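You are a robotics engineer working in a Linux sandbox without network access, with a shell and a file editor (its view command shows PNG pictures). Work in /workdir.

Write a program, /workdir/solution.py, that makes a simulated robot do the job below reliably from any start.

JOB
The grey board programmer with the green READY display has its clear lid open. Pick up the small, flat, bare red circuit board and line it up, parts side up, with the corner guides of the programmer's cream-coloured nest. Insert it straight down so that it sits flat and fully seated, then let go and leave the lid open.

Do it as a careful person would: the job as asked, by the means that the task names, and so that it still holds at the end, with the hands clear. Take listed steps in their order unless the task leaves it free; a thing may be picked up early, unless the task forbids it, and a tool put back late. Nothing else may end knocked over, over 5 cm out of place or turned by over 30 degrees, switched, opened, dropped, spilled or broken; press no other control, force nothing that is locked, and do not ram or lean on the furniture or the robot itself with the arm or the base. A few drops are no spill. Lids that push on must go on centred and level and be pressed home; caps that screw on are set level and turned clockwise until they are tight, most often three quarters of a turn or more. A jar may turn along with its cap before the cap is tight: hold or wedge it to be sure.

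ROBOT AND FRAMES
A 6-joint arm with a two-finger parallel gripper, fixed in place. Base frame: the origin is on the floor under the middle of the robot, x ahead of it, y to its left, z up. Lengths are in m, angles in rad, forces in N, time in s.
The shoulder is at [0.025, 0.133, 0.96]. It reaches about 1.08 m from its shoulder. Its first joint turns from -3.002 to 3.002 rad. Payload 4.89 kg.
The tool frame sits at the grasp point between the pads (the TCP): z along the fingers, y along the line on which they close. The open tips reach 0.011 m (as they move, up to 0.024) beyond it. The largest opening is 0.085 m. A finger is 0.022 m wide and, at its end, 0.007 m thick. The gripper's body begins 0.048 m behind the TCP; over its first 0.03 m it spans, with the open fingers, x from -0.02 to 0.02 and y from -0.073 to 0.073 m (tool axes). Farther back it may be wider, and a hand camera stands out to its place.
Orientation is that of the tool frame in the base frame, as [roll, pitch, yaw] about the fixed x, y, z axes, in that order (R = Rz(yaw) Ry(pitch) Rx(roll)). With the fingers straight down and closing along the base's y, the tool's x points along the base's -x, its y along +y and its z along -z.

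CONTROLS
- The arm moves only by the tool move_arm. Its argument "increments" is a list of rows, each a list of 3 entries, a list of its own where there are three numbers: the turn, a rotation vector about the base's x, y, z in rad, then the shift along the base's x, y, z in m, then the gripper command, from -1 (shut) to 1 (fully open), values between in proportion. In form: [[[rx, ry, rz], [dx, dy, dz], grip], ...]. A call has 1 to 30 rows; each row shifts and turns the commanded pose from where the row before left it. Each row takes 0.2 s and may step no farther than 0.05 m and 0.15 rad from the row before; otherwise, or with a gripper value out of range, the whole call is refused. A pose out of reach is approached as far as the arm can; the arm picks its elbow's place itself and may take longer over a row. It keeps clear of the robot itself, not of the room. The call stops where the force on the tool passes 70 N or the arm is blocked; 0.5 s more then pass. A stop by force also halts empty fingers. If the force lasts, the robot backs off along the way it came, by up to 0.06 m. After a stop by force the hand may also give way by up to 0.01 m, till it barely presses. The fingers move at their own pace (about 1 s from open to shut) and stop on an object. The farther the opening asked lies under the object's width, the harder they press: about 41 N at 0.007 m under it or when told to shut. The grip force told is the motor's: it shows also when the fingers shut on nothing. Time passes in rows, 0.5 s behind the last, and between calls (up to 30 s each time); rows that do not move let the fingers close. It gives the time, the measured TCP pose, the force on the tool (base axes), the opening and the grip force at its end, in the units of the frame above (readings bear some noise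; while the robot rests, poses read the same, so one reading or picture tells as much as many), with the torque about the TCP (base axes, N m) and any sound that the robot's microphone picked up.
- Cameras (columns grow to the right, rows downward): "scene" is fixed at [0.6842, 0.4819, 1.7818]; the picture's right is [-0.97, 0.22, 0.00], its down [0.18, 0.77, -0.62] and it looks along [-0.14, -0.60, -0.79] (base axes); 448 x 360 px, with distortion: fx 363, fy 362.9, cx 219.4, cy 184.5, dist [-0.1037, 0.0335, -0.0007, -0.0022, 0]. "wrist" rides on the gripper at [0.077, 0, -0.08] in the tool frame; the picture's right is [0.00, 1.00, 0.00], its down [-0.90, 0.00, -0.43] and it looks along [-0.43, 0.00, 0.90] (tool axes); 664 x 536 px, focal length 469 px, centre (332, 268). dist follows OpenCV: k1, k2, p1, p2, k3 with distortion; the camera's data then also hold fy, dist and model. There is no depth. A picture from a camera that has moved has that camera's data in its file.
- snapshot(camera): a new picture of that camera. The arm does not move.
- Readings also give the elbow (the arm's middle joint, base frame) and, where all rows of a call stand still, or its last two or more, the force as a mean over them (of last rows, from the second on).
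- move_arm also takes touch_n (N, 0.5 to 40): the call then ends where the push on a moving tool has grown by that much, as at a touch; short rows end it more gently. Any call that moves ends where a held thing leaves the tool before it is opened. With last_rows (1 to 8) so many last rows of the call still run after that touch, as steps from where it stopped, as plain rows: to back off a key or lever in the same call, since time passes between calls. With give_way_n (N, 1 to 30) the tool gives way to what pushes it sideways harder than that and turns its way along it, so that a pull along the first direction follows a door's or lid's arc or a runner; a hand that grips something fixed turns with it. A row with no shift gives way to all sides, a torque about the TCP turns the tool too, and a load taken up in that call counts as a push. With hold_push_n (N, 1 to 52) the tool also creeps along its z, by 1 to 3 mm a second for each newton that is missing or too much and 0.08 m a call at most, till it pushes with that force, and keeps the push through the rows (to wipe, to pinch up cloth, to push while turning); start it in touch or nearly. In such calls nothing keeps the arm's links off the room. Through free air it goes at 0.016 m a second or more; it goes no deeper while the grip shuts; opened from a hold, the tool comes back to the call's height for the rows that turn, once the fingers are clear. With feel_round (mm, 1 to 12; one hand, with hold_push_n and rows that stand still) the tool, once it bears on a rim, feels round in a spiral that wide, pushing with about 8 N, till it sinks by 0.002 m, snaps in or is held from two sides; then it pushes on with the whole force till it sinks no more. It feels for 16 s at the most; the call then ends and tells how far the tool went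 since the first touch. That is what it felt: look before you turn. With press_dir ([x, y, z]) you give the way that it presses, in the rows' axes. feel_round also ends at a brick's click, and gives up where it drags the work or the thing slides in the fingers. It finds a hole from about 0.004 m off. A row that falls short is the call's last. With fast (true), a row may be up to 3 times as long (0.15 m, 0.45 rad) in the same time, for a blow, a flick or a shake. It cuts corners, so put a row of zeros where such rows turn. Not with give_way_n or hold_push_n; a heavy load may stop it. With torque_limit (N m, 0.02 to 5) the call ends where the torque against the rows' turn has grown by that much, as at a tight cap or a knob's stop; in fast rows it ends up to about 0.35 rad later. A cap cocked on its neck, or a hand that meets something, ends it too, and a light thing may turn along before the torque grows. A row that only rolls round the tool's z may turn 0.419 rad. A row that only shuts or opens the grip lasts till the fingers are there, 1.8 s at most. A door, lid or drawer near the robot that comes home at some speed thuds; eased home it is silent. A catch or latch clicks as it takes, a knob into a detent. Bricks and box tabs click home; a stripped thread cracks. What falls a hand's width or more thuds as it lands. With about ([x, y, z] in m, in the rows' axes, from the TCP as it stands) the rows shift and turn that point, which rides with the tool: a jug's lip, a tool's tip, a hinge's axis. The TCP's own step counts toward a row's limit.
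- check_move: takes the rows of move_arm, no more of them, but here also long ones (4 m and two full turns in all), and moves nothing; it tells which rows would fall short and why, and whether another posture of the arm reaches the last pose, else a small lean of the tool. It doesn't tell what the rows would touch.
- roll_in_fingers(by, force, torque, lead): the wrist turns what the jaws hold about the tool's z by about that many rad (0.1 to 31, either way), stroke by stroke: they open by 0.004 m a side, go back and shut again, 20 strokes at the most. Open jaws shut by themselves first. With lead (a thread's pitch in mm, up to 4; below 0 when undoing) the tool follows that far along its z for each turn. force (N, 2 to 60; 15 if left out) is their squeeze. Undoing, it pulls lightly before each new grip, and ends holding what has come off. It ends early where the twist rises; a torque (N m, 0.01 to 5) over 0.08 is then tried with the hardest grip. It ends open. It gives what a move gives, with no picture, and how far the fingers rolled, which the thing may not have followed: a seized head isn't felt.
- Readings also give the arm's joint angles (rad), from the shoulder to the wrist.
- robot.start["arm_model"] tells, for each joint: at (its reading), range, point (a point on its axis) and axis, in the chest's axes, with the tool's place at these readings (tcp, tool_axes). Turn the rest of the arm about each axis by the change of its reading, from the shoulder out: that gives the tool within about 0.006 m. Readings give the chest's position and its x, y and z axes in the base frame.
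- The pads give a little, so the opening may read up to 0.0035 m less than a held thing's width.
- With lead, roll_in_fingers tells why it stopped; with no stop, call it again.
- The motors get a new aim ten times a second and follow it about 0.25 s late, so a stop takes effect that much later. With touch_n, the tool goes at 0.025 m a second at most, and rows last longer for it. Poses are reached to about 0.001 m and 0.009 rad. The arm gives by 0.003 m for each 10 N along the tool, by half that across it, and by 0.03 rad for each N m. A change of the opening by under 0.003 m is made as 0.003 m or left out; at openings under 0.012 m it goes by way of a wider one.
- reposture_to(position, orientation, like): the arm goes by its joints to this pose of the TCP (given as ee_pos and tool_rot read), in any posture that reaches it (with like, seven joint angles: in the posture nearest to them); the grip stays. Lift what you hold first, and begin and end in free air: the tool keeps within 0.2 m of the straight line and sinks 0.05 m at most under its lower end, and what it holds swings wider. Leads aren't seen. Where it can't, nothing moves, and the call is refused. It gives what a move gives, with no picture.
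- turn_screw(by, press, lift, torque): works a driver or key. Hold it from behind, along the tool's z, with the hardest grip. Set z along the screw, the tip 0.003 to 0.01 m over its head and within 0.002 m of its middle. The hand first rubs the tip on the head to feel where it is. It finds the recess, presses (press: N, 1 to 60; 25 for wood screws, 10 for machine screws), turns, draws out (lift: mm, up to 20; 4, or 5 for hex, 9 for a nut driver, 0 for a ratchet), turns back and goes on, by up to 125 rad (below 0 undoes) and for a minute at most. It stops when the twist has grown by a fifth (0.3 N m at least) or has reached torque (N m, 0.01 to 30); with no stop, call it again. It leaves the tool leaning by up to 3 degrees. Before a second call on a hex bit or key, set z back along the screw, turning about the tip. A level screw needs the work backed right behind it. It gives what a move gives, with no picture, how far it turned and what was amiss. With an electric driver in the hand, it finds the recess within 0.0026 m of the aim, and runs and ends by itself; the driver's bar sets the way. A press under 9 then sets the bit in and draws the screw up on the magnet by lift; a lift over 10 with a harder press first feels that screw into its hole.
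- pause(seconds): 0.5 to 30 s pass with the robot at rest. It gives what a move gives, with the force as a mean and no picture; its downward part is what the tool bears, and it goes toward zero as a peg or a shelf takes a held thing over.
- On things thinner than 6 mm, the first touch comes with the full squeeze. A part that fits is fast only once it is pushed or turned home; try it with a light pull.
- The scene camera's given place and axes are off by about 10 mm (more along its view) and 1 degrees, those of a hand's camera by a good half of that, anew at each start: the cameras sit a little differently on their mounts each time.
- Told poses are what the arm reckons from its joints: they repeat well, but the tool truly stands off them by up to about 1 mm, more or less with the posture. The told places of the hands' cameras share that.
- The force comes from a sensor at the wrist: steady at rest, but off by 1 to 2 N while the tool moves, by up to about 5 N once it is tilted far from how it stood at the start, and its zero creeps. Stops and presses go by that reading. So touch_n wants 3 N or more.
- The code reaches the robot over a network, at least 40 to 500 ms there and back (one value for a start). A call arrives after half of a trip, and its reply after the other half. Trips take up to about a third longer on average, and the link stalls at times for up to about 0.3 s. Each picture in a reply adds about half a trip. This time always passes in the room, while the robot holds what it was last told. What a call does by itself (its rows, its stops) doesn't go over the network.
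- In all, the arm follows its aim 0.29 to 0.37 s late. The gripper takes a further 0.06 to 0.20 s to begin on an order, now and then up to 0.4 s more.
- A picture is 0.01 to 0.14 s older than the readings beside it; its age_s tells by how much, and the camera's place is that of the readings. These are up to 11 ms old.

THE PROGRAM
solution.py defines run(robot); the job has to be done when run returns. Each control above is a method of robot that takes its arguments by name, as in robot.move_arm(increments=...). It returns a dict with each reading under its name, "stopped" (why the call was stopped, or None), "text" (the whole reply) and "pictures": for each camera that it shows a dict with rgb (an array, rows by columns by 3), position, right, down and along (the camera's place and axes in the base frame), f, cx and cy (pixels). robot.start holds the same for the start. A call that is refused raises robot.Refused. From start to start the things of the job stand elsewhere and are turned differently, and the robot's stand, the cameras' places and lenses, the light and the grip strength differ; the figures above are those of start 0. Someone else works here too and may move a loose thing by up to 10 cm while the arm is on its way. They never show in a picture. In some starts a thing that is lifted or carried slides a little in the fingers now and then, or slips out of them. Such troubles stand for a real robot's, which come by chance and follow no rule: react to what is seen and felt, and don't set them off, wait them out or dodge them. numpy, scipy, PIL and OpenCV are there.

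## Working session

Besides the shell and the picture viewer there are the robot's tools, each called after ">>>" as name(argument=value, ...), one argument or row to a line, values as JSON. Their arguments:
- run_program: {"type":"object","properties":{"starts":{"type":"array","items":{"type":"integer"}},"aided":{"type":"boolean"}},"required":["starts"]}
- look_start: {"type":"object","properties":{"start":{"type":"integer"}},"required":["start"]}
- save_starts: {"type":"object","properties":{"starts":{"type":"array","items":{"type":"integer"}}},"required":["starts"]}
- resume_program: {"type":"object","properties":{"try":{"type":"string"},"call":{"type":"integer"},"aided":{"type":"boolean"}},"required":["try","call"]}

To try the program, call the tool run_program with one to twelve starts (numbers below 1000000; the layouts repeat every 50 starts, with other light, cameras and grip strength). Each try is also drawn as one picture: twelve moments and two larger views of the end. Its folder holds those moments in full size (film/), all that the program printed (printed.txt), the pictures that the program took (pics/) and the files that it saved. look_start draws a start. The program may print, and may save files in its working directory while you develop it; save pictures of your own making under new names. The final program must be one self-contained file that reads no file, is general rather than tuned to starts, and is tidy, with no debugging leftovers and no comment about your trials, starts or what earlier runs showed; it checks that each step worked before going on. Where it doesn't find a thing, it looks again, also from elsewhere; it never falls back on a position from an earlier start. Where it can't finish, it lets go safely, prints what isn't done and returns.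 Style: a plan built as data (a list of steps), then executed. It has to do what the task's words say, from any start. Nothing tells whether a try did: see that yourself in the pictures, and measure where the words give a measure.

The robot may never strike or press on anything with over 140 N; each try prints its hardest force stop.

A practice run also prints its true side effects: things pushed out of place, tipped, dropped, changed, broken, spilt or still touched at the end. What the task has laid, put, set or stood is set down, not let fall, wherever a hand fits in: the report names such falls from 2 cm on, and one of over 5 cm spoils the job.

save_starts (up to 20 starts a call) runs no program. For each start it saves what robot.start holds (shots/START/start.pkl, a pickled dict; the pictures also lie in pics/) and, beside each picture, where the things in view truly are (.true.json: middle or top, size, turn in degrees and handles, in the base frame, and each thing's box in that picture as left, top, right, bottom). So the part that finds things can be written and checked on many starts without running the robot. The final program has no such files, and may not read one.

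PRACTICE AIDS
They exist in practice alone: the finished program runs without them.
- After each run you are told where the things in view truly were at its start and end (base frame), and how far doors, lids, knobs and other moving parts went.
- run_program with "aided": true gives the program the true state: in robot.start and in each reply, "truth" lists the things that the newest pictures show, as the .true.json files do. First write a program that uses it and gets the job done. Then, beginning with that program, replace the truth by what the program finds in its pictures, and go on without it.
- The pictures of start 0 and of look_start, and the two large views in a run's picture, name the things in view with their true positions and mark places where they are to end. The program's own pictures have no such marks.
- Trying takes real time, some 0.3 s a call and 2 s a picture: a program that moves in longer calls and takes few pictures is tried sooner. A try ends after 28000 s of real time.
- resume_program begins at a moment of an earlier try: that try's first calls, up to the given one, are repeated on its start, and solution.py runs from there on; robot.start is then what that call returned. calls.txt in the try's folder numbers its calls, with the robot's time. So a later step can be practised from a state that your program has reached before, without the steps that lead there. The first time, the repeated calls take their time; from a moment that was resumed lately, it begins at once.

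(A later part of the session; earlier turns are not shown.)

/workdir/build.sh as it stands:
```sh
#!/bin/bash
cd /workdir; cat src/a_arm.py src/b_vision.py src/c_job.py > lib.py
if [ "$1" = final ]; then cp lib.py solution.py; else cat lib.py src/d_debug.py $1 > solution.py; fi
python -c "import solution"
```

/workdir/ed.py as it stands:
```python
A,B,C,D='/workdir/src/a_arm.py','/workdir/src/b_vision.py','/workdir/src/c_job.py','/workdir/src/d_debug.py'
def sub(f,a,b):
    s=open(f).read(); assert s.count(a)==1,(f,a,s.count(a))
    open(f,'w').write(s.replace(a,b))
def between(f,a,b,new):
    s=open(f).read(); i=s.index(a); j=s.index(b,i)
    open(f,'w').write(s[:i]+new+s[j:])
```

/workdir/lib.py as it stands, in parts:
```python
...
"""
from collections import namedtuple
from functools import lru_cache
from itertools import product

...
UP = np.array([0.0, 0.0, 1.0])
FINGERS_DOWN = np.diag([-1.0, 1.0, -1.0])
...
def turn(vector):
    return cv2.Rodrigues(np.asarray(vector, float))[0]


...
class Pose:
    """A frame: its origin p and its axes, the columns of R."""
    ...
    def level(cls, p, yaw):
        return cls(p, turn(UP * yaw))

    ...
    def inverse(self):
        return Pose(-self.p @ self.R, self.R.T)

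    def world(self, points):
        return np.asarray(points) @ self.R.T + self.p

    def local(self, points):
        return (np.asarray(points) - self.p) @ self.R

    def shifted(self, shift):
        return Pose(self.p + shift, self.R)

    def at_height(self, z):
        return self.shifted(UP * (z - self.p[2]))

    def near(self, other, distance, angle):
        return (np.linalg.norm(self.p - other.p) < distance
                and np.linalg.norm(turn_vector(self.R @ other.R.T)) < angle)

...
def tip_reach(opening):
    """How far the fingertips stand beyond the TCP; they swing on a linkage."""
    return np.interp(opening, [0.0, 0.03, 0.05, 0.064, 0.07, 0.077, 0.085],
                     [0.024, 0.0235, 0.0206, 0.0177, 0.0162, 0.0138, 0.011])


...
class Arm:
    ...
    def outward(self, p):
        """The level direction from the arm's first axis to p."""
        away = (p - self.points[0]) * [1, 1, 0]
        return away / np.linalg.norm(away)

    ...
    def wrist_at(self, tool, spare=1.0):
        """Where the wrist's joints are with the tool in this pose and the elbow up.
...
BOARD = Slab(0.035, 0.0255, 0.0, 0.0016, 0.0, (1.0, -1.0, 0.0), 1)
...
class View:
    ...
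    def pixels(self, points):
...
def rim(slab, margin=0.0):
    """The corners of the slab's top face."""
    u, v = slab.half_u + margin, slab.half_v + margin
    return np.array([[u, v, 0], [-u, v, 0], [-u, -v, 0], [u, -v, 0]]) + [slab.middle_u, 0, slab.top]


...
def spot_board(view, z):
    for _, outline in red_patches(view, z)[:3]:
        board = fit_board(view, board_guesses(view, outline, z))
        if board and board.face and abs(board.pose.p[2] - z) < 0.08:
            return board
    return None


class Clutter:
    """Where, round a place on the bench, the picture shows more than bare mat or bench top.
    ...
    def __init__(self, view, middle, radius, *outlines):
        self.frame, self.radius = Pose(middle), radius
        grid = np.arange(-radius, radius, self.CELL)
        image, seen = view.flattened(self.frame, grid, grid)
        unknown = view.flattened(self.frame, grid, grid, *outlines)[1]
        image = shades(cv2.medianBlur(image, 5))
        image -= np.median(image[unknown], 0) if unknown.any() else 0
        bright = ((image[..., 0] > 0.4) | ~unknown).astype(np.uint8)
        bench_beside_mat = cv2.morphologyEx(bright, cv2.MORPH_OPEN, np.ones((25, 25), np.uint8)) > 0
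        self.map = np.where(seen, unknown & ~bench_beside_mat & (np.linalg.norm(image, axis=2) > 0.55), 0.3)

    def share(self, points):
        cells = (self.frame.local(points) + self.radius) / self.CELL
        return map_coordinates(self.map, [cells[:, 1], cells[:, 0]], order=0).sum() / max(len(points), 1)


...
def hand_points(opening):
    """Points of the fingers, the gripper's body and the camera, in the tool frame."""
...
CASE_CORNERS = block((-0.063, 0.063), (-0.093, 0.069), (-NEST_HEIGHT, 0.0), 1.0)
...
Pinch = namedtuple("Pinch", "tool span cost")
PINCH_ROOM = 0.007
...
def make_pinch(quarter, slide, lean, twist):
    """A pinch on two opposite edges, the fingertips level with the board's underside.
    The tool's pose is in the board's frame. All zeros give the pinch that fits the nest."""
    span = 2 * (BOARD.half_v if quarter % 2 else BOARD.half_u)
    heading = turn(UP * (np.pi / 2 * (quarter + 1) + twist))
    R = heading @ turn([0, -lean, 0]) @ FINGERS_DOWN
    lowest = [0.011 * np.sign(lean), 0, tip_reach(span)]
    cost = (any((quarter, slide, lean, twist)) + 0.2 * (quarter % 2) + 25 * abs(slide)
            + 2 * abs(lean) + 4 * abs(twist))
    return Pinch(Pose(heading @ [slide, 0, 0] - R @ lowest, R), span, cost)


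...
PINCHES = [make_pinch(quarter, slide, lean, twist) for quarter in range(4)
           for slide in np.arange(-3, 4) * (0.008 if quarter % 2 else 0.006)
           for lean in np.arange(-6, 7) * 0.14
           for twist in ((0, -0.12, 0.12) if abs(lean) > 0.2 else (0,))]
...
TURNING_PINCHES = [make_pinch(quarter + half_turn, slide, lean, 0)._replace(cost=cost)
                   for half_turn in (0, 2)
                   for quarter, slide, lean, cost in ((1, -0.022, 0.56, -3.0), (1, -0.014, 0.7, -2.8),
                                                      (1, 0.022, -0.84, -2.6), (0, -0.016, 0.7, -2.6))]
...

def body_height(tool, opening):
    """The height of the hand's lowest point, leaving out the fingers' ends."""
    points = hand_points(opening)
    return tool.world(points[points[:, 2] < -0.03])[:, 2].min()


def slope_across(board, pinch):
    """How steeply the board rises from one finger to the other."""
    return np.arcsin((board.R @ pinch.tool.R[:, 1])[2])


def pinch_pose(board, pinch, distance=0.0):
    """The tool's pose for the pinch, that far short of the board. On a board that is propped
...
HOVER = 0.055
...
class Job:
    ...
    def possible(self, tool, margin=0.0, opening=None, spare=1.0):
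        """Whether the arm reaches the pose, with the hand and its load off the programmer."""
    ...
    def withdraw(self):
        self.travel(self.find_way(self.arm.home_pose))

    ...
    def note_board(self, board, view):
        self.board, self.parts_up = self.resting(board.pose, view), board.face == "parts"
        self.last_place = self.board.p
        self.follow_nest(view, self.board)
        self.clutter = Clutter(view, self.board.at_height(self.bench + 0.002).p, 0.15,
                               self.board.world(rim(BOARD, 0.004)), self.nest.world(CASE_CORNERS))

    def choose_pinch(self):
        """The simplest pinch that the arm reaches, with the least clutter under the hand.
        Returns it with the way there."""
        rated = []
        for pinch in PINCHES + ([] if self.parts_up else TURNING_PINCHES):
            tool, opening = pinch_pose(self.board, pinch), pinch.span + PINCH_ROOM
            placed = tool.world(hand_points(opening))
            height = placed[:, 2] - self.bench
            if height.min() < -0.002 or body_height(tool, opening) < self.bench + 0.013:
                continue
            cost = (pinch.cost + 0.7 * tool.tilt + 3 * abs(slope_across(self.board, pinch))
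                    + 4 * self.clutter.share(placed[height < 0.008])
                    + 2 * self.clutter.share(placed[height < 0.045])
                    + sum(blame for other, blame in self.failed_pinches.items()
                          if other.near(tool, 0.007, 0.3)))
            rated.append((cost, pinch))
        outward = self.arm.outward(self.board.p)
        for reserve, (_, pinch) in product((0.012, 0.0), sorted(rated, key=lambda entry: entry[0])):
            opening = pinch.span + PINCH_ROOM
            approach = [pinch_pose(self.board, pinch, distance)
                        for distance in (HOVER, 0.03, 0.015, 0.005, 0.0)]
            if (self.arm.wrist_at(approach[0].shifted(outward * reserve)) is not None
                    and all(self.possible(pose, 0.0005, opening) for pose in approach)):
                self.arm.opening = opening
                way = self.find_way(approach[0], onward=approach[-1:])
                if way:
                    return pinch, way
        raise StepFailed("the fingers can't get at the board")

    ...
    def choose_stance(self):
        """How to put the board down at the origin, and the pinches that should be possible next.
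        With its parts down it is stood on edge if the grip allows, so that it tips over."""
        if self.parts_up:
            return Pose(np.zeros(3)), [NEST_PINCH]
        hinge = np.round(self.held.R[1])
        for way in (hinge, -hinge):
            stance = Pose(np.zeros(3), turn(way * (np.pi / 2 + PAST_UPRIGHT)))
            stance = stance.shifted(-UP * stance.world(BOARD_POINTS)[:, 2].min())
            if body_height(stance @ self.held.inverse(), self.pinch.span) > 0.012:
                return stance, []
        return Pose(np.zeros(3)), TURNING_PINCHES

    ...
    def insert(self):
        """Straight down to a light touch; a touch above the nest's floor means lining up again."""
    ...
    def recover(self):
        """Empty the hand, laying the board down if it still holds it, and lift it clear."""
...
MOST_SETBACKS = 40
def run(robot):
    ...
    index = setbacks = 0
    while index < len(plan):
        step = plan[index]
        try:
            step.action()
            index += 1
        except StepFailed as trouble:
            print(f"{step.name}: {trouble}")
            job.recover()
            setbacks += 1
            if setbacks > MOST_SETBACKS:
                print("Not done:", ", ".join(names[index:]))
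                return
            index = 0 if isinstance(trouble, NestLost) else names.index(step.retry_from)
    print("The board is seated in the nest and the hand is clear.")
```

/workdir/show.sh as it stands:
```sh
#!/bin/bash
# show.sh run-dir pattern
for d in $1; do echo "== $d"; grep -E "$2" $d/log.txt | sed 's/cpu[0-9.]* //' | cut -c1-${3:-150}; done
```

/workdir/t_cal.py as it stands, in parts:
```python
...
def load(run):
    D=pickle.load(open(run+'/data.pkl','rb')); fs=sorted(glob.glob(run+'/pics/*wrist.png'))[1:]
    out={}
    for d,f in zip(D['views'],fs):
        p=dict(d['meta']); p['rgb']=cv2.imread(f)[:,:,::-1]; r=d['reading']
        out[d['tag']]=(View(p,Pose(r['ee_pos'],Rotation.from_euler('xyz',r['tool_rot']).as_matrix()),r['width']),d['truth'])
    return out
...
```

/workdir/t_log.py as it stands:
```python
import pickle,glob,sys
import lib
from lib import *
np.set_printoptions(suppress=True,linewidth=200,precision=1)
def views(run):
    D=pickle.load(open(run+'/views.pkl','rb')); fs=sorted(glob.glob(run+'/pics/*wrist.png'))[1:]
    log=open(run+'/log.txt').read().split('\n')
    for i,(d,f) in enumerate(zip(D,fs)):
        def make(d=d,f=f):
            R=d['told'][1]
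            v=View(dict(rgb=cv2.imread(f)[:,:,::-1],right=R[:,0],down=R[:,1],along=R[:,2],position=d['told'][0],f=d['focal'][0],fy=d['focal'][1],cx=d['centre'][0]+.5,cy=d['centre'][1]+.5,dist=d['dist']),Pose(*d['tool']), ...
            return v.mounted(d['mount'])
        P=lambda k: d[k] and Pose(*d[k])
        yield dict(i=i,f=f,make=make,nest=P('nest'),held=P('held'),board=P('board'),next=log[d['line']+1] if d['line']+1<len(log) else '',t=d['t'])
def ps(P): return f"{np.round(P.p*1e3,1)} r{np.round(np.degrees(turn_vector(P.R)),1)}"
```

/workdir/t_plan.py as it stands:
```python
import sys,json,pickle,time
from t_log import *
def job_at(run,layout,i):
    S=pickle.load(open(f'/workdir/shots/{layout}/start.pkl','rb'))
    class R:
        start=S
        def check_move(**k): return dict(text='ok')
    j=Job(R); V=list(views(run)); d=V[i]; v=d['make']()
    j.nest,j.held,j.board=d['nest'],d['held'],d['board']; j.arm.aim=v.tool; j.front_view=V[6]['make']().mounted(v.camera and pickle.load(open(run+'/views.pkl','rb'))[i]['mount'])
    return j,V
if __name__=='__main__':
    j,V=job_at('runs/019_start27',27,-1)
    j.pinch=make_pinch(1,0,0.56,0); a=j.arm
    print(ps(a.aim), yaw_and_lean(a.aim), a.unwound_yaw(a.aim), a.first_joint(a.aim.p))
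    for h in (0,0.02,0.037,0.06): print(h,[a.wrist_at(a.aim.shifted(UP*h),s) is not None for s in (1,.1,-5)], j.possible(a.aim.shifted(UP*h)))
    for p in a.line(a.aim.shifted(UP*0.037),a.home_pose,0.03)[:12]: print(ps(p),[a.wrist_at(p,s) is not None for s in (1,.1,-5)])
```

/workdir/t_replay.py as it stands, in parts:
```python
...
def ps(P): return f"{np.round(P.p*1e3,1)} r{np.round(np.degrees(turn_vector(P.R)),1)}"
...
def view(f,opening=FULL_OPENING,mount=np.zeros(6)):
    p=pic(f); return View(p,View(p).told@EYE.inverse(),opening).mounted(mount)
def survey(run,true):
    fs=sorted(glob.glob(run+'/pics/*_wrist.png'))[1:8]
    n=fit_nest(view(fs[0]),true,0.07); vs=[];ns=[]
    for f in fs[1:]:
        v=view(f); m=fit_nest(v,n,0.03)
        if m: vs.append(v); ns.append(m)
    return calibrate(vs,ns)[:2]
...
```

```bash
cd /workdir && cat > t_hull.py <<'EOF'
from t_plan import *
def setup(run,layout,i):
    j,V=job_at(run,layout,i); v=V[i]['make']()
    b=spot_board(v,j.bench); j.note_board(b,v)
    j.clutter=Clutter(v,j.board.at_height(j.bench+0.002).p,0.2,j.board.world(rim(BOARD,0.004)),j.nest.world(CASE_CORNERS))
    return j,v
def at(c,points):
    cells=(c.frame.local(points)+c.radius)/c.CELL
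    return map_coordinates(c.map,[cells[:,1],cells[:,0]],order=0)
def hits(j,v,P):
    eye=v.camera.p; z0=j.clutter.frame.p[2]
    behind=eye+(P-eye)*((z0-eye[2])/(P[:,2:]-eye[2]))
    return at(j.clutter,P)*at(j.clutter,behind)
if __name__=='__main__':
    j,v=setup('runs/031_start45',45,8)
    args=[(q,round(sl*1e3),round(float(l),2),t) for q in range(4) for sl in np.arange(-3,4)*(0.008 if q%2 else 0.006) for l in np.arange(-6,7)*0.14 for t in ((0,-0.12,0.12) if abs(l)>0.2 else (0,))]
    out=[]; outward=j.arm.outward(j.board.p)
    for a,p in zip(args,PINCHES):
        tool=pinch_pose(j.board,p); op=p.span+PINCH_ROOM
        if body_height(tool,op)<j.bench+0.013: continue
        hov=pinch_pose(j.board,p,HOVER)
        if not(j.possible(tool,0,op) and j.possible(hov,0,op)): continue
        P=tool.world(hand_points(op)); h=P[:,2]-j.bench; H=hits(j,v,P)
        out.append((round(p.cost+0.7*tool.tilt,2),a,j.arm.wrist_at(hov.shifted(outward*0.012)) is not None,[round(float(H[(h>=lo)&(h<hi)].sum()),1) for lo,hi in ((-1,.015),(.015,.03),(.03,.04),(.04,.05),(.05,.06))]))
    for o in sorted(out)[:45]: print(o)
    print(len(out))
    im=v.rgb[...,::-1].astype(np.uint8).copy()
    P=pinch_pose(j.board,make_pinch(0,0,-0.84,0)).world(hand_points(0.077)); h=P[:,2]-j.bench; H=hits(j,v,P)
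    for q,hh,k in zip(v.pixels(P),h,H):
        if hh<0.05: cv2.circle(im,(int(q[0]),int(q[1])),2,(0,0,255) if k>0.5 else (0,255,255),-1)
    m=cv2.resize(cv2.cvtColor((j.clutter.map*255).astype(np.uint8),cv2.COLOR_GRAY2BGR),(536,536))
    cv2.imwrite('/tmp/t.png',np.hstack([im,m]))
EOF
cat src/a_arm.py src/b_vision.py src/c_job.py > lib.py; python t_hull.py | sed 's/np.float64//g'
```

```text
((2.89), (0, 0, -0.7, 0), False, [0.0, 0.0, 1.0, 3.0, 2.0])
((2.89), (2, 0, 0.7, 0), False, [0.0, 0.0, 1.0, 3.0, 2.0])
((3.04), (0, 6, -0.7, 0), False, [0.0, 0.0, 2.0, 10.0, 3.0])
((3.04), (2, -6, 0.7, 0), False, [0.0, 0.0, 2.0, 10.0, 3.0])
((3.19), (0, 12, -0.7, 0), False, [0.0, 0.0, 7.0, 12.0, 8.0])
((3.19), (2, -12, 0.7, 0), False, [0.0, 0.0, 7.0, 12.0, 9.0])
((3.27), (0, 0, -0.84, 0), True, [0.0, 1.0, 9.0, 8.0, 3.0])
((3.34), (0, 18, -0.7, 0), True, [0.0, 1.0, 9.0, 16.0, 9.0])
((3.34), (2, -18, 0.7, 0), True, [0.0, 2.0, 9.0, 16.0, 10.0])
((3.37), (0, 0, -0.7, -0.12), True, [0.0, 0.0, 4.0, 7.0, 3.0])
((3.37), (2, 0, 0.7, -0.12), True, [0.0, 0.0, 4.0, 7.0, 3.0])
((3.42), (0, -6, -0.84, 0), True, [0.0, 0.0, 3.0, 6.0, 5.0])
((3.42), (0, 6, -0.84, 0), True, [0.0, 2.0, 7.0, 14.0, 3.0])
((3.44), (0, 18, -0.56, -0.12), False, [0.0, 0.0, 4.0, 7.0, 10.0])
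((3.44), (2, -18, 0.56, -0.12), False, [0.0, 0.0, 4.0, 7.0, 10.0])
((3.52), (0, -6, -0.7, -0.12), False, [0.0, 0.0, 0.0, 3.0, 3.0])
((3.52), (0, 6, -0.7, -0.12), True, [0.0, 0.0, 4.0, 7.0, 5.0])
((3.52), (2, -6, 0.7, -0.12), True, [0.0, 0.0, 4.0, 7.0, 5.0])
((3.52), (2, 6, 0.7, -0.12), False, [0.0, 0.0, 0.0, 3.0, 3.0])
((3.57), (0, -12, -0.84, 0), True, [0.0, 0.0, 3.0, 6.0, 2.0])
((3.57), (0, 12, -0.84, 0), True, [0.0, 4.0, 14.0, 14.0, 8.0])
((3.67), (0, -12, -0.7, -0.12), False, [0.0, 0.0, 0.0, 2.0, 2.0])
((3.67), (0, 12, -0.7, -0.12), True, [0.0, 0.0, 6.0, 10.0, 8.0])
((3.67), (2, -12, 0.7, -0.12), True, [0.0, 1.0, 6.0, 10.0, 8.0])
((3.67), (2, 12, 0.7, -0.12), False, [0.0, 0.0, 0.0, 2.0, 2.0])
((3.72), (0, -18, -0.84, 0), False, [0.0, 0.0, 1.0, 2.0, 2.0])
((3.72), (0, 18, -0.84, 0), True, [0.0, 5.0, 15.0, 19.0, 8.0])
((3.75), (0, 0, -0.84, -0.12), True, [0.0, 2.0, 8.0, 4.0, 5.0])
((3.75), (0, 0, -0.84, 0.12), False, [0.0, 0.0, 4.0, 5.0, 4.0])
((3.82), (0, 18, -0.7, -0.12), True, [0.0, 0.0, 7.0, 13.0, 7.0])
((3.82), (0, 18, -0.7, 0.12), False, [0.0, 1.0, 8.0, 14.0, 10.0])
((3.82), (2, -18, 0.7, -0.12), True, [0.0, 0.0, 7.0, 13.0, 7.0])
((3.82), (2, -18, 0.7, 0.12), False, [0.0, 1.0, 9.0, 14.0, 12.0])
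((3.9), (0, -6, -0.84, -0.12), True, [0.0, 1.0, 7.0, 8.0, 3.0])
((3.9), (0, -6, -0.84, 0.12), False, [0.0, 0.0, 2.0, 3.0, 2.0])
((3.9), (0, 6, -0.84, -0.12), True, [0.0, 2.0, 11.0, 12.0, 5.0])
((3.9), (0, 6, -0.84, 0.12), True, [0.0, 1.0, 7.0, 13.0, 6.0])
((3.95), (3, 0, -0.84, 0.12), False, [0.0, 0.0, 2.0, 4.0, 6.0])
((4.05), (0, -12, -0.84, -0.12), True, [0.0, 0.0, 3.0, 6.0, 4.0])
((4.05), (0, -12, -0.84, 0.12), False, [0.0, 0.0, 0.0, 4.0, 3.0])
((4.05), (0, 12, -0.84, -0.12), True, [0.0, 2.0, 10.0, 14.0, 7.0])
((4.05), (0, 12, -0.84, 0.12), True, [0.0, 4.0, 11.0, 17.0, 5.0])
((4.15), (3, 8, -0.84, 0.12), False, [0.0, 0.0, 3.0, 2.0, 5.0])
((4.2), (0, -18, -0.84, -0.12), True, [0.0, 0.0, 2.0, 2.0, 3.0])
((4.2), (0, 18, -0.84, -0.12), True, [0.0, 3.0, 16.0, 11.0, 11.0])
48
```

View /tmp/t.png

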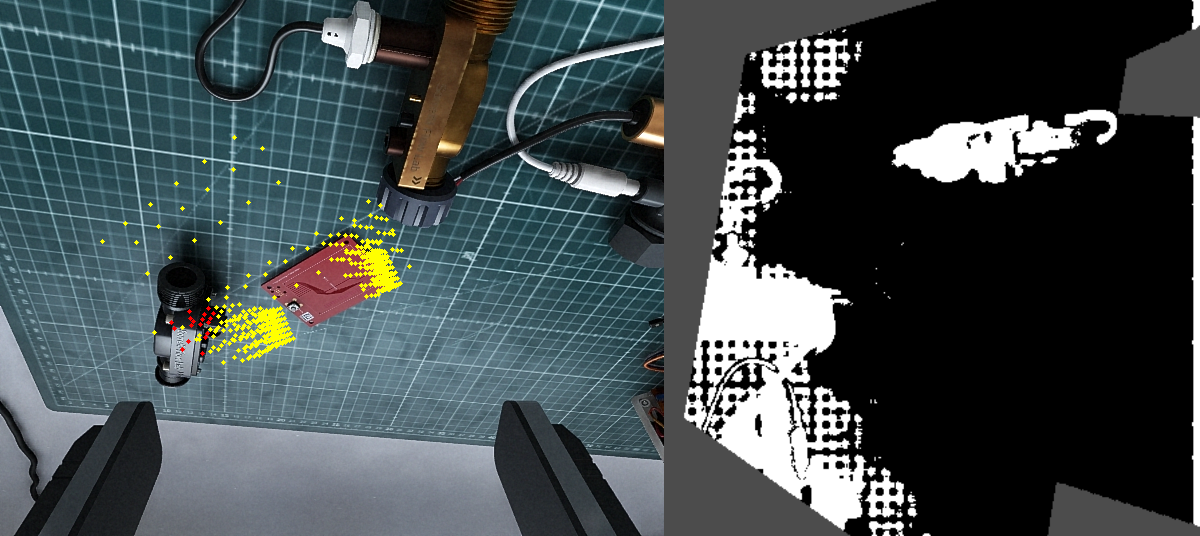

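```bash
cd /workdir && cat > /tmp/h2.py <<'EOF'
import sys; sys.path.insert(0,'/workdir')
from t_hull import *
import t_replay as tr
run='runs/030_start45'
j,_=job_at('runs/031_start45',45,8)
j.nest,j.mount=tr.survey(run,Pose.level([0.747,-0.2,0.942],-np.pi/2))
v=tr.view(run+'/pics/071_wrist.png',0.077,j.mount)
j.note_board(spot_board(v,j.bench),v); print(ps(j.board))
j.clutter=Clutter(v,j.board.at_height(j.bench+0.002).p,0.2,j.board.world(rim(BOARD,0.004)),j.nest.world(CASE_CORNERS))
def mk(quarter,slide,lean,twist):
    span=2*(BOARD.half_v if quarter%2 else BOARD.half_u)
    h0=turn(UP*(np.pi/2*(quarter+1)))
    R=turn(UP*twist)@h0@turn([0,-lean,0])@FINGERS_DOWN
    return Pinch(Pose(h0@[slide,0,0]-R@[0.011*np.sign(lean),0,tip_reach(span)],R),span,0)
out=[]
for q in range(4):
  for sl in np.arange(-4,5)*(0.007 if q%2 else 0.0055):
    for l in (-.98,-.84,-.7,.7,.84):
      for t in (0,.12,-.12,.25,-.25,.4,-.4,.55,-.55,.7,-.7):
        p=mk(q,sl,l,t); op=p.span/np.cos(t)+PINCH_ROOM
        if op>0.085 or abs(sl)+p.span/2*abs(np.tan(t))>(0.031 if q%2 else 0.0225): continue
        tool=pinch_pose(j.board,p)
        if body_height(tool,op)<j.bench+0.013 or not j.possible(tool,0,op): continue
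        P=tool.world(hand_points(op)); h=P[:,2]-j.bench; H=hits(j,v,P)
        out.append((round(float((H*np.clip((0.055-h)/0.025,0,1)).sum()),1),q,round(sl*1e3),l,t,j.possible(pinch_pose(j.board,p,HOVER),0,op),j.possible(pinch_pose(j.board,p,0.025),0,op)))
for o in sorted(out)[:25]: print(o)
EOF
python /tmp/h2.py
```

```text
[1124.1  160.5  902.8] r[ -0.2   0.2 121. ]
(5.3, 0, 6, -0.84, -0.25, False, False)
(8.1, 0, 11, -0.84, -0.12, False, False)
(10.4, 0, 16, -0.84, 0, False, False)
(12.2, 0, 16, -0.84, -0.12, np.True_, np.True_)
(13.6, 0, 11, -0.84, -0.25, np.True_, np.True_)
(14.0, 0, 22, -0.84, 0, np.True_, np.True_)
```

```bash
cd /workdir && cat > /tmp/e3.py <<'EOF'
import sys; sys.path.insert(0,'/workdir')
from ed import *
sub(B,'''        self.frame, self.radius = Pose(middle), radius
''','''        self.frame, self.radius, self.eye = Pose(middle), radius, view.camera.p
''')
sub(B,'''    def share(self, points):
        cells = (self.frame.local(points) + self.radius) / self.CELL
        return map_coordinates(self.map, [cells[:, 1], cells[:, 0]], order=0).sum() / max(len(points), 1)
''','''    def under(self, points):
        cells = (self.frame.local(points) + self.radius) / self.CELL
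        return map_coordinates(self.map, [cells[:, 1], cells[:, 0]], order=0)

    def share(self, points):
        return self.under(points).sum() / max(len(points), 1)

    def risk(self, points):
        """Counts the points that may be inside a thing: those with something both under them
        and on their line of sight. The higher they are, the less they count."""
        height = points[:, 2] - self.frame.p[2]
        points, weight = points[height < 0.055], np.minimum(1, (0.055 - height[height < 0.055]) / 0.025)
        rays = points - self.eye
        behind = self.eye + rays * (self.frame.p[2] - self.eye[2]) / rays[:, 2:]
        return np.sum(weight * self.under(points) * self.under(behind))
''')
sub(C,'''    heading = turn(UP * (np.pi / 2 * (quarter + 1) + twist))
    R = heading @ turn([0, -lean, 0]) @ FINGERS_DOWN
''','''    heading = turn(UP * np.pi / 2 * (quarter + 1))
    R = turn(UP * twist) @ heading @ turn([0, -lean, 0]) @ FINGERS_DOWN
''')
sub(C,'''def body_height(tool, opening):
    """The height of the hand's lowest point, leaving out the fingers' ends."""
    points = hand_points(opening)
    return tool.world(points[points[:, 2] < -0.03])[:, 2].min()
''','''def body_points(tool, opening):
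    """Where the hand is, leaving out the fingers' ends."""
    points = hand_points(opening)
    return tool.world(points[points[:, 2] < -0.03])
''')
sub(C,'if body_height(stance @ self.held.inverse(), self.pinch.span) > 0.012:','if body_points(stance @ self.held.inverse(), self.pinch.span)[:, 2].min() > 0.012:')
sub(C,'self.board.at_height(self.bench + 0.002).p, 0.15,','self.board.at_height(self.bench + 0.002).p, 0.2,')
between(C,'    def choose_pinch(self):','            opening = pinch.span + PINCH_ROOM\n            approach','''    def pinch_cost(self, pinch):
        """Least for a simple pinch with no clutter under the hand. None for one that won't do."""
        tool, opening = pinch_pose(self.board, pinch), pinch.span + PINCH_ROOM
        hand, body = tool.world(hand_points(opening)), body_points(tool, opening)
        height = hand[:, 2] - self.bench
        blame = sum(blame for other, blame in self.failed_pinches.items() if other.near(tool, 0.007, 0.3))
        if height.min() < -0.002 or body[:, 2].min() < self.bench + 0.013 or blame > 4:
            return None
        return (pinch.cost + blame + 0.7 * tool.tilt + 3 * abs(slope_across(self.board, pinch))
                + 4 * self.clutter.share(hand[height < 0.008]) + 2 * self.clutter.share(hand[height < 0.045])
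                + 0.15 * self.clutter.risk(body))

    def choose_pinch(self):
        """The best pinch that the arm reaches, better with some reach in reserve, and the way there."""
        rated = []
        for pinch in PINCHES + ([] if self.parts_up else TURNING_PINCHES):
            cost = self.pinch_cost(pinch)
            if cost is not None:
                rated += [(cost, 0.012, pinch), (cost + 0.4, 0.0, pinch)]
        outward = self.arm.outward(self.board.p)
        for _, reserve, pinch in sorted(rated, key=lambda entry: entry[0]):
''')
sub(C,'''            job.recover()
            setbacks += 1
            if setbacks > MOST_SETBACKS:
                print("Not done:", ", ".join(names[index:]))
                return
''','''            job.recover()
            setbacks += 1
            if setbacks > MOST_SETBACKS:
                print("Not done:", ", ".join(names[index:]))
                with suppress(StepFailed):
                    job.withdraw()
                return
''')
sub(A,'from collections import namedtuple\n','from collections import namedtuple\nfrom contextlib import suppress\n')
EOF
python /tmp/e3.py && ./build.sh && cat > t_choose.py <<'EOF'
# old and new choice of pinch on every recorded find_board picture
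from t_plan import *
import glob,os,re,time
args=[(q,round(sl*1e3),round(float(l),2),t) for q in range(4) for sl in np.arange(-3,4)*(0.008 if q%2 else 0.006) for l in np.arange(-6,7)*0.14 for t in ((0,-0.12,0.12) if abs(l)>0.2 else (0,))]
N={id(p):a for p,a in zip(PINCHES,args)}; N.update({id(p):f'turning {i}' for i,p in enumerate(TURNING_PINCHES)})
n=same=0
for run in sorted(glob.glob('runs/01[89]*')+glob.glob('runs/020*')+glob.glob('runs/031*')):
    if not os.path.exists(run+'/views.pkl'): continue
    lay=int(run.split('start')[1])%50; log=open(run+'/log.txt').read().split('\n'); D=pickle.load(open(run+'/views.pkl','rb'))
    for i,d in enumerate(D):
        L=log[d['line']+1:d['line']+3]
        if len(L)<2 or 'find_board' not in L[0] or 'q/slide' not in L[1]: continue
        j,V=job_at(run,lay,i); v=V[i]['make'](); j.held=None
        b=spot_board(v,j.bench)
        if not b: continue
        j.note_board(b,v); t=time.time()
        try: p,way=j.choose_pinch(); new=str(N[id(p)])
        except StepFailed: new='none'
        old=re.search(r'lean (.*) way',L[1])[1]; n+=1
        if old==new: same+=1
        else: print(run[5:],i,np.round(j.board.p*1e3),old,'->',new,f'{time.time()-t:.1f}s')
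        break
print(n,same)
EOF
python t_choose.py
```

```text
018_start65 8 [969.  29. 904.] (0, -6, 0.14, 0) -> (0, 0, 0.28, 0) 0.5s
018_start69 8 [973.  23. 903.] (0, 12, -0.14, 0) -> (0, 0, -0.28, 0) 0.5s
018_start72 8 [1014.   34.  903.] (1, -8, 0.28, 0) -> (1, 0, 0.42, 0) 1.5s
018_start74 8 [1010.  -10.  903.] (0, 0, -0.42, 0) -> (0, 6, -0.42, 0) 1.4s
018_start79 8 [1006.  -40.  902.] (1, -8, 0.28, 0) -> (1, 0, 0.42, 0) 1.4s
019_start127 8 [1089.   24.  902.] (1, 0, 0.7, 0) -> (1, -16, 0.56, 0) 5.2s
019_start72 8 [1014.   34.  903.] (1, -8, 0.28, 0) -> (1, 0, 0.42, 0) 1.3s
020_start27 8 [1090.   21.  904.] (1, -16, 0.56, 0) -> (1, 0, 0.56, 0) 5.6s
020_start77 8 [1090.   22.  902.] (1, -16, 0.56, 0) -> (1, 0, 0.56, 0) 5.5s
031_start45 8 [1060.  163.  902.] (0, 0, -0.84, 0) -> (2, 0, 0.7, 0) 8.0s
18 8
```

>>> run_program(
  starts=[45,95,145,80,77],
)

```text
start 45: the program ran to its end; ended at 809 s after 202 calls; force stops 0; side effects: none; picture: runs/036_start45/film.png
truly, at the start (base frame, m): circuit board middle [1.057, 0.163, 0.906], turned 137.0 degrees; programmer's nest top [0.747, -0.2, 0.942], turned -90.0 degrees; flash button middle [0.677, -0.243, 0.943], slid to -0.0 (shut 0.0, open 0.002); hand pump plunger middle [0.766, -0.36, 1.022], slid to -0.0 (shut 0.0, open 0.035); red vent tap middle [0.722, -0.442, 0.953], turned to 90.0 degrees (shut 0.0, open 90.0)
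truly, at the end (base frame, m): circuit board middle [1.14, 0.137, 0.906], turned 121.0 degrees; programmer's nest top [0.747, -0.2, 0.942], turned -90.0 degrees; flash button middle [0.677, -0.243, 0.943], slid to -0.0 (shut 0.0, open 0.002); hand pump plunger middle [0.766, -0.36, 1.022], slid to -0.0 (shut 0.0, open 0.035); red vent tap middle [0.722, -0.442, 0.953], turned to 90.0 degrees (shut 0.0, open 90.0)
truly, parts that move: flash button slides from 0 (shut) to 2 (open) mm: -0 at the start, -0 to -0 on the way, -0 at the end; hand pump plunger slides from 0 (shut) to 35 (open) mm: -0 at the start, -0 to -0 on the way, -0 at the end; red vent tap turns from 0 (shut) to 90 (open) degrees: 90 at the start, 90 to 90 on the way, 90 at the end; programmer lid turns from 0 (shut) to 105 (open) degrees: 105 at the start, 105 to 105 on the way, 105 at the end; ribbed union nut turns from 0 (shut) to 360 (open) degrees: -0 at the start, -0 to -0 on the way, -0 at the end; grey union nut turns from 0 (shut) to 360 (open) degrees: 0 at the start, 0 to 0 on the way, 0 at the end; board test button slides from 0 (shut) to 0 (open) mm: -0 at the start, -0 to -0 on the way, -0 at the end
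pinch the board: the board isn't where it was
pinch the board: the fingers can't get at the board
pinch the board: the fingers can't get at the board
pinch the board: the fingers can't get at the board
pinch the board: the fingers can't get at the board
pinch the board: the fingers can't get at the board
pinch the board: the fingers can't get at the board
pinch the board: the fingers can't get at the board
pinch the board: the fingers can't get at the board
pinch the board: the fingers can't get at the board
pinch the board: the fingers can't get at the board
pinch the board: the fingers can't get at the board
pinch the board: the fingers can't get at the board
pinch the board: the fingers can't get at the board
pinch the board: the fingers can't get at the board
pinch the board: the fingers can't get at the board
pinch the board: the fingers can't get at the board
pinch the board: the fingers can't get at the board
pinch the board: the fingers can't get at the board
pinch the board: the fingers can't get at the board
pinch the board: the fingers can't get at the board
pinch the board: the fingers can't get at the board
pinch the board: the fingers can't get at the board
pinch the board: the fingers can't get at the board
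pinch the board: the fingers can't get at the board
pinch the board: the fingers can't get at the board
pinch the board: the fingers can't get at the board
pinch the board: the fingers can't get at the board
pinch the board: the fingers can't get at the board
pinch the board: the fingers can't get at the board
pinch the board: the fingers can't get at the board
pinch the board: the fingers can't get at the board
pinch the board: the fingers can't get at the board
pinch the board: the fingers can't get at the board
pinch the board: the fingers can't get at the board
pinch the board: the fingers can't get at the board
pinch the board: the fingers can't get at the board
pinch the board: the fingers can't get at the board
pinch the board: the fingers can't get at the board
pinch the board: the fingers can't get at the board
pinch the board: the fingers can't get at the board
Not done: pinch the board, check the grip, carry the board to the programmer, carry it over the nest, line it up with the guides, insert it, let go, check that it is seated, withdraw the hand

start 95: the program ran to its end; ended at 114 s after 84 calls; force stops 0; side effects: none; picture: runs/036_start95/film.png
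truly, at the start (base frame, m): circuit board middle [1.057, 0.163, 0.906], turned 137.0 degrees; programmer's nest top [0.747, -0.2, 0.942], turned -90.0 degrees; flash button middle [0.677, -0.243, 0.943], slid to -0.0 (shut 0.0, open 0.002); display lens middle [0.73, 0.02, 0.904], turned -90.0 degrees; programmer lid middle [0.82, -0.2, 1.008], turned to 105.0 degrees (shut 0.0, open 105.0); board programmer middle [0.735, -0.2, 0.927], turned -90.0 degrees; hand pump plunger middle [0.766, -0.36, 1.022], slid to -0.0 (shut 0.0, open 0.035)
truly, at the end (base frame, m): circuit board middle [0.747, -0.2, 0.945], turned -90.0 degrees; programmer's nest top [0.747, -0.2, 0.942], turned -90.0 degrees; flash button middle [0.677, -0.243, 0.943], slid to -0.0 (shut 0.0, open 0.002); display lens middle [0.73, 0.02, 0.904], turned -90.0 degrees; programmer lid middle [0.82, -0.2, 1.008], turned to 105.0 degrees (shut 0.0, open 105.0); board programmer middle [0.735, -0.2, 0.927], turned -90.0 degrees; hand pump plunger middle [0.766, -0.36, 1.022], slid to -0.0 (shut 0.0, open 0.035)
truly, parts that move: flash button slides from 0 (shut) to 2 (open) mm: -0 at the start, -0 to -0 on the way, -0 at the end; programmer lid turns from 0 (shut) to 105 (open) degrees: 105 at the start, 105 to 105 on the way, 105 at the end; hand pump plunger slides from 0 (shut) to 35 (open) mm: -0 at the start, -0 to -0 on the way, -0 at the end; red vent tap turns from 0 (shut) to 90 (open) degrees: 90 at the start, 90 to 90 on the way, 90 at the end; ribbed union nut turns from 0 (shut) to 360 (open) degrees: -0 at the start, -0 to -0 on the way, -0 at the end; grey union nut turns from 0 (shut) to 360 (open) degrees: 0 at the start, 0 to 0 on the way, 0 at the end; board test button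 slides from 0 (shut) to 0 (open) mm: -0 at the start, -0 to -0 on the way, -0 at the end
check the grip: this grip doesn't fit the nest, so the board is laid down for a new one
empty the hand: stopped in row 30: the held thing left the tool
The board is seated in the nest and the hand is clear.

start 145: the program ran to its end; ended at 123 s after 90 calls; force stops 0; side effects: none; picture: runs/036_start145/film.png
truly, at the start (base frame, m): circuit board middle [1.057, 0.163, 0.906], turned 137.0 degrees; programmer's nest top [0.747, -0.2, 0.942], turned -90.0 degrees; display lens middle [0.73, 0.02, 0.904], turned -90.0 degrees; probe lead plug middle [0.77, 0.271, 0.905], turned 76.0 degrees; white probe lead middle [0.796, 0.285, 0.905]; four-pin plug middle [0.867, 0.101, 0.905], turned 20.0 degrees
truly, at the end (base frame, m): circuit board middle [0.747, -0.2, 0.945], turned -90.0 degrees; programmer's nest top [0.747, -0.2, 0.942], turned -90.0 degrees; display lens middle [0.73, 0.02, 0.904], turned -90.0 degrees; probe lead plug middle [0.77, 0.271, 0.905], turned 76.0 degrees; white probe lead middle [0.796, 0.285, 0.905]; four-pin plug middle [0.867, 0.101, 0.905], turned 20.0 degrees
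truly, parts that move: programmer lid turns from 0 (shut) to 105 (open) degrees: 105 at the start, 105 to 105 on the way, 105 at the end; hand pump plunger slides from 0 (shut) to 35 (open) mm: -0 at the start, -0 to -0 on the way, -0 at the end; red vent tap turns from 0 (shut) to 90 (open) degrees: 90 at the start, 90 to 90 on the way, 90 at the end; flash button slides from 0 (shut) to 2 (open) mm: -0 at the start, -0 to -0 on the way, -0 at the end; ribbed union nut turns from 0 (shut) to 360 (open) degrees: -0 at the start, -0 to -0 on the way, -0 at the end; grey union nut turns from 0 (shut) to 360 (open) degrees: 0 at the start, 0 to 0 on the way, 0 at the end; board test button slides from 0 (shut) to 0 (open) mm: -0 at the start, -0 to -0 on the way, -0 at the end
check the grip: this grip doesn't fit the nest, so the board is laid down for a new one
The board is seated in the nest and the hand is clear.

start 80: the program ran to its end; ended at 245 s after 157 calls; force stops 0; side effects: none; picture: runs/036_start80/film.png
truly, at the start (base frame, m): circuit board middle [1.091, 0.108, 0.906], turned -142.0 degrees; programmer's nest top [0.797, -0.3, 0.942], turned -90.0 degrees; display lens middle [0.78, -0.08, 0.904], turned -90.0 degrees; board programmer middle [0.785, -0.3, 0.927], turned -90.0 degrees; programmer lid middle [0.87, -0.3, 1.008], turned to 105.0 degrees (shut 0.0, open 105.0)
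truly, at the end (base frame, m): circuit board middle [0.797, -0.3, 0.945], turned -90.0 degrees; programmer's nest top [0.797, -0.3, 0.942], turned -90.0 degrees; display lens middle [0.78, -0.08, 0.904], turned -90.0 degrees; board programmer middle [0.785, -0.3, 0.927], turned -90.0 degrees; programmer lid middle [0.87, -0.3, 1.008], turned to 105.0 degrees (shut 0.0, open 105.0)
truly, parts that move: programmer lid turns from 0 (shut) to 105 (open) degrees: 105 at the start, 105 to 105 on the way, 105 at the end; hand pump plunger slides from 0 (shut) to 35 (open) mm: -0 at the start, -0 to -0 on the way, -0 at the end; red vent tap turns from 0 (shut) to 90 (open) degrees: 90 at the start, 90 to 90 on the way, 90 at the end; flash button slides from 0 (shut) to 2 (open) mm: -0 at the start, -0 to -0 on the way, -0 at the end; ribbed union nut turns from 0 (shut) to 360 (open) degrees: -0 at the start, -0.9 to -0 on the way, -0.1 at the end; grey union nut turns from 0 (shut) to 360 (open) degrees: 0 at the start, 0 to 0 on the way, 0 at the end; meter power button slides from 0 (shut) to 1 (open) mm: -0 at the start, -0 to -0 on the way, -0 at the end; board test button slides from 0 (shut) to 0 (open) mm: -0 at the start, -0 to -0 on the way, -0 at the end
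check the grip: this grip doesn't fit the nest, so the board is laid down for a new one
pinch the board: the board isn't where it was
carry the board to the programmer: stopped in row 12: the held thing left the tool
pinch the board: the board isn't seen in the fingers
The board is seated in the nest and the hand is clear.

start 77: the program ran to its end; ended at 135 s after 89 calls; force stops 0; side effects: none; picture: runs/036_start77/film.png
truly, at the start (base frame, m): circuit board middle [1.086, 0.022, 0.906], turned 174.0 degrees; programmer's nest top [0.847, -0.2, 0.942], turned -90.0 degrees
truly, at the end (base frame, m): circuit board middle [0.847, -0.2, 0.945], turned -90.0 degrees; programmer's nest top [0.847, -0.2, 0.942], turned -90.0 degrees
truly, parts that move: programmer lid turns from 0 (shut) to 105 (open) degrees: 105 at the start, 105 to 105 on the way, 105 at the end; flash button slides from 0 (shut) to 2 (open) mm: -0 at the start, -0 to -0 on the way, -0 at the end; hand pump plunger slides from 0 (shut) to 35 (open) mm: -0 at the start, -0 to -0 on the way, -0 at the end; red vent tap turns from 0 (shut) to 90 (open) degrees: 90 at the start, 90 to 90 on the way, 90 at the end; ribbed union nut turns from 0 (shut) to 360 (open) degrees: -0 at the start, -0 to -0 on the way, -0 at the end; board test button slides from 0 (shut) to 0 (open) mm: -0 at the start, -0 to -0 on the way, -0 at the end
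check the grip: this grip doesn't fit the nest, so the board is laid down for a new one
empty the hand: stopped in row 20: the held thing left the tool
The board is seated in the nest and the hand is clear.
```

```bash
cd /workdir && ./show.sh "runs/036_start*" "choose_pinch|FAILED|find_board|SHORT" 130 | grep -v "check_grip" | head -70
```

```text
== runs/036_start145
29s find_board up [-363.4  309.8  -38.7] r[   0.    -0.  -133.1] nest [ 748.8 -199.4] 
29s choose_pinch q/slide/lean (0, 0, -0.7, 0) way 3
83s find_board up [-150.7 -171.6  -41.9] r[ 0.1 -0.  -0. ] nest [ 748.8 -199.4] 
83s choose_pinch q/slide/lean (0, 0, 0.0, 0) way 3
== runs/036_start45
30s find_board up [-362.7  312.2  -39.7] r[   0.4   -0.2 -133.2] nest [ 748.2 -200.6] 
30s choose_pinch q/slide/lean (2, 0, 0.7, 0) way 3
44s follow_board FAILED the board isn't where it was | tool [1059.1  162.6  975.2] w 0.0771
44s pinch_board FAILED the board isn't where it was | tool [1059.1  162.6  975.2] w 0.0771
53s find_board up [-336.5  396.4  -38.9] r[   0.3    0.1 -149.3] nest [ 748.2 -200.6] 
53s choose_pinch FAILED the fingers can't get at the board | tool [1016.6  121.3 1037.9] w 0.0771
53s pinch_board FAILED the fingers can't get at the board | tool [1016.6  121.3 1037.9] w 0.0771
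72s find_board up [-336.5  396.4  -39.3] r[   0.3    0.1 -149.3] nest [ 748.2 -200.6] 
72s choose_pinch FAILED the fingers can't get at the board | tool [1016.8  121.6 1038.1] w 0.0771
72s pinch_board FAILED the fingers can't get at the board | tool [1016.8  121.6 1038.1] w 0.0771
90s find_board up [-336.5  396.4  -39.2] r[   0.3    0.1 -149.3] nest [ 748.2 -200.6] 
90s choose_pinch FAILED the fingers can't get at the board | tool [1016.6  121.5 1038.7] w 0.0771
90s pinch_board FAILED the fingers can't get at the board | tool [1016.6  121.5 1038.7] w 0.0771
108s find_board up [-336.3  396.2  -39.2] r[   0.3    0.  -149.3] nest [ 748.2 -200.6] 
108s choose_pinch FAILED the fingers can't get at the board | tool [1016.6  122.2 1038.6] w 0.0771
108s pinch_board FAILED the fingers can't get at the board | tool [1016.6  122.2 1038.6] w 0.0771
124s find_board up [-336.3  396.4  -39.2] r[   0.3    0.1 -149.3] nest [ 748.2 -200.6] 
124s choose_pinch FAILED the fingers can't get at the board | tool [1015.8  121.9 1038.5] w 0.0771
124s pinch_board FAILED the fingers can't get at the board | tool [1015.8  121.9 1038.5] w 0.0771
142s find_board up [-336.4  396.6  -39.4] r[   0.3    0.1 -149.3] nest [ 748.2 -200.6] 
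142s choose_pinch FAILED the fingers can't get at the board | tool [1017.1  122.  1038.7] w 0.0771
142s pinch_board FAILED the fingers can't get at the board | tool [1017.1  122.  1038.7] w 0.0771
160s find_board up [-336.3  396.5  -39.4] r[   0.3    0.1 -149.4] nest [ 748.2 -200.6] 
160s choose_pinch FAILED the fingers can't get at the board | tool [1016.7  121.8 1038.5] w 0.0771
160s pinch_board FAILED the fingers can't get at the board | tool [1016.7  121.8 1038.5] w 0.0771
177s find_board up [-336.4  396.3  -39.2] r[   0.3    0.  -149.3] nest [ 748.2 -200.6] 
177s choose_pinch FAILED the fingers can't get at the board | tool [1016.5  121.7 1038.2] w 0.0771
177s pinch_board FAILED the fingers can't get at the board | tool [1016.5  121.7 1038.2] w 0.0771
196s find_board up [-336.4  396.3  -39.3] r[   0.3    0.1 -149.4] nest [ 748.2 -200.6] 
196s choose_pinch FAILED the fingers can't get at the board | tool [1016.4  121.7 1038.4] w 0.0771
196s pinch_board FAILED the fingers can't get at the board | tool [1016.4  121.7 1038.4] w 0.0771
215s find_board up [-336.4  396.3  -39.1] r[   0.2    0.  -149.3] nest [ 748.2 -200.6] 
215s choose_pinch FAILED the fingers can't get at the board | tool [1015.9  121.5 1038.8] w 0.0771
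215s pinch_board FAILED the fingers can't get at the board | tool [1015.9  121.5 1038.8] w 0.0771
232s find_board up [-336.4  396.5  -39.3] r[   0.3    0.1 -149.4] nest [ 748.2 -200.6] 
232s choose_pinch FAILED the fingers can't get at the board | tool [1016.   121.4 1038. ] w 0.0771
232s pinch_board FAILED the fingers can't get at the board | tool [1016.   121.4 1038. ] w 0.0771
250s find_board up [-336.4  396.4  -39.2] r[   0.3    0.1 -149.4] nest [ 748.2 -200.6] 
250s choose_pinch FAILED the fingers can't get at the board | tool [1016.1  121.3 1038.6] w 0.0771
250s pinch_board FAILED the fingers can't get at the board | tool [1016.1  121.3 1038.6] w 0.0771
266s find_board up [-336.2  396.5  -39.3] r[   0.3    0.1 -149.3] nest [ 748.2 -200.6] 
266s choose_pinch FAILED the fingers can't get at the board | tool [1016.4  122.3 1038.3] w 0.0771
266s pinch_board FAILED the fingers can't get at the board | tool [1016.4  122.3 1038.3] w 0.0771
287s find_board up [-336.7  396.5  -39.5] r[   0.3    0.  -149.3] nest [ 748.2 -200.6] 
287s choose_pinch FAILED the fingers can't get at the board | tool [1016.7  121.2 1038.3] w 0.0771
287s pinch_board FAILED the fingers can't get at the board | tool [1016.7  121.2 1038.3] w 0.0771
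308s find_board up [-336.3  396.4  -39.3] r[   0.3    0.1 -149.3] nest [ 748.2 -200.6] 
308s choose_pinch FAILED the fingers can't get at the board | tool [1016.3  122.4 1038.7] w 0.0771
308s pinch_board FAILED the fingers can't get at the board | tool [1016.3  122.4 1038.7] w 0.0771
328s find_board up [-336.2  396.3  -39.2] r[   0.3    0.1 -149.3] nest [ 748.2 -200.6] 
328s choose_pinch FAILED the fingers can't get at the board | tool [1016.4  122.1 1038.9] w 0.0771
328s pinch_board FAILED the fingers can't get at the board | tool [1016.4  122.1 1038.9] w 0.0771
347s find_board up [-336.3  396.3  -39.2] r[   0.3    0.1 -149.3] nest [ 748.2 -200.6] 
347s choose_pinch FAILED the fingers can't get at the board | tool [1016.   122.  1038.5] w 0.0771
347s pinch_board FAILED the fingers can't get at the board | tool [1016.   122.  1038.5] w 0.0771
368s find_board up [-336.3  396.5  -39.3] r[   0.3    0.1 -149.3] nest [ 748.2 -200.6] 
368s choose_pinch FAILED the fingers can't get at the board | tool [1016.   121.8 1038.2] w 0.0771
368s pinch_board FAILED the fingers can't get at the board | tool [1016.   121.8 1038.2] w 0.0771
388s find_board up [-336.3  396.3  -39.3] r[   0.3    0.  -149.3] nest [ 748.2 -200.6] 
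388s choose_pinch FAILED the fingers can't get at the board | tool [1016.2  121.9 1038.3] w 0.0771
388s pinch_board FAILED the fingers can't get at the board | tool [1016.2  121.9 1038.3] w 0.0771
410s find_board up [-336.3  396.2  -39.2] r[   0.3    0.  -149.3] nest [ 748.2 -200.6] 
410s choose_pinch FAILED the fingers can't get at the board | tool [1015.8  121.9 1038.6] w 0.0771
410s pinch_board FAILED the fingers can't get at the board | tool [1015.8  121.9 1038.6] w 0.0771
```

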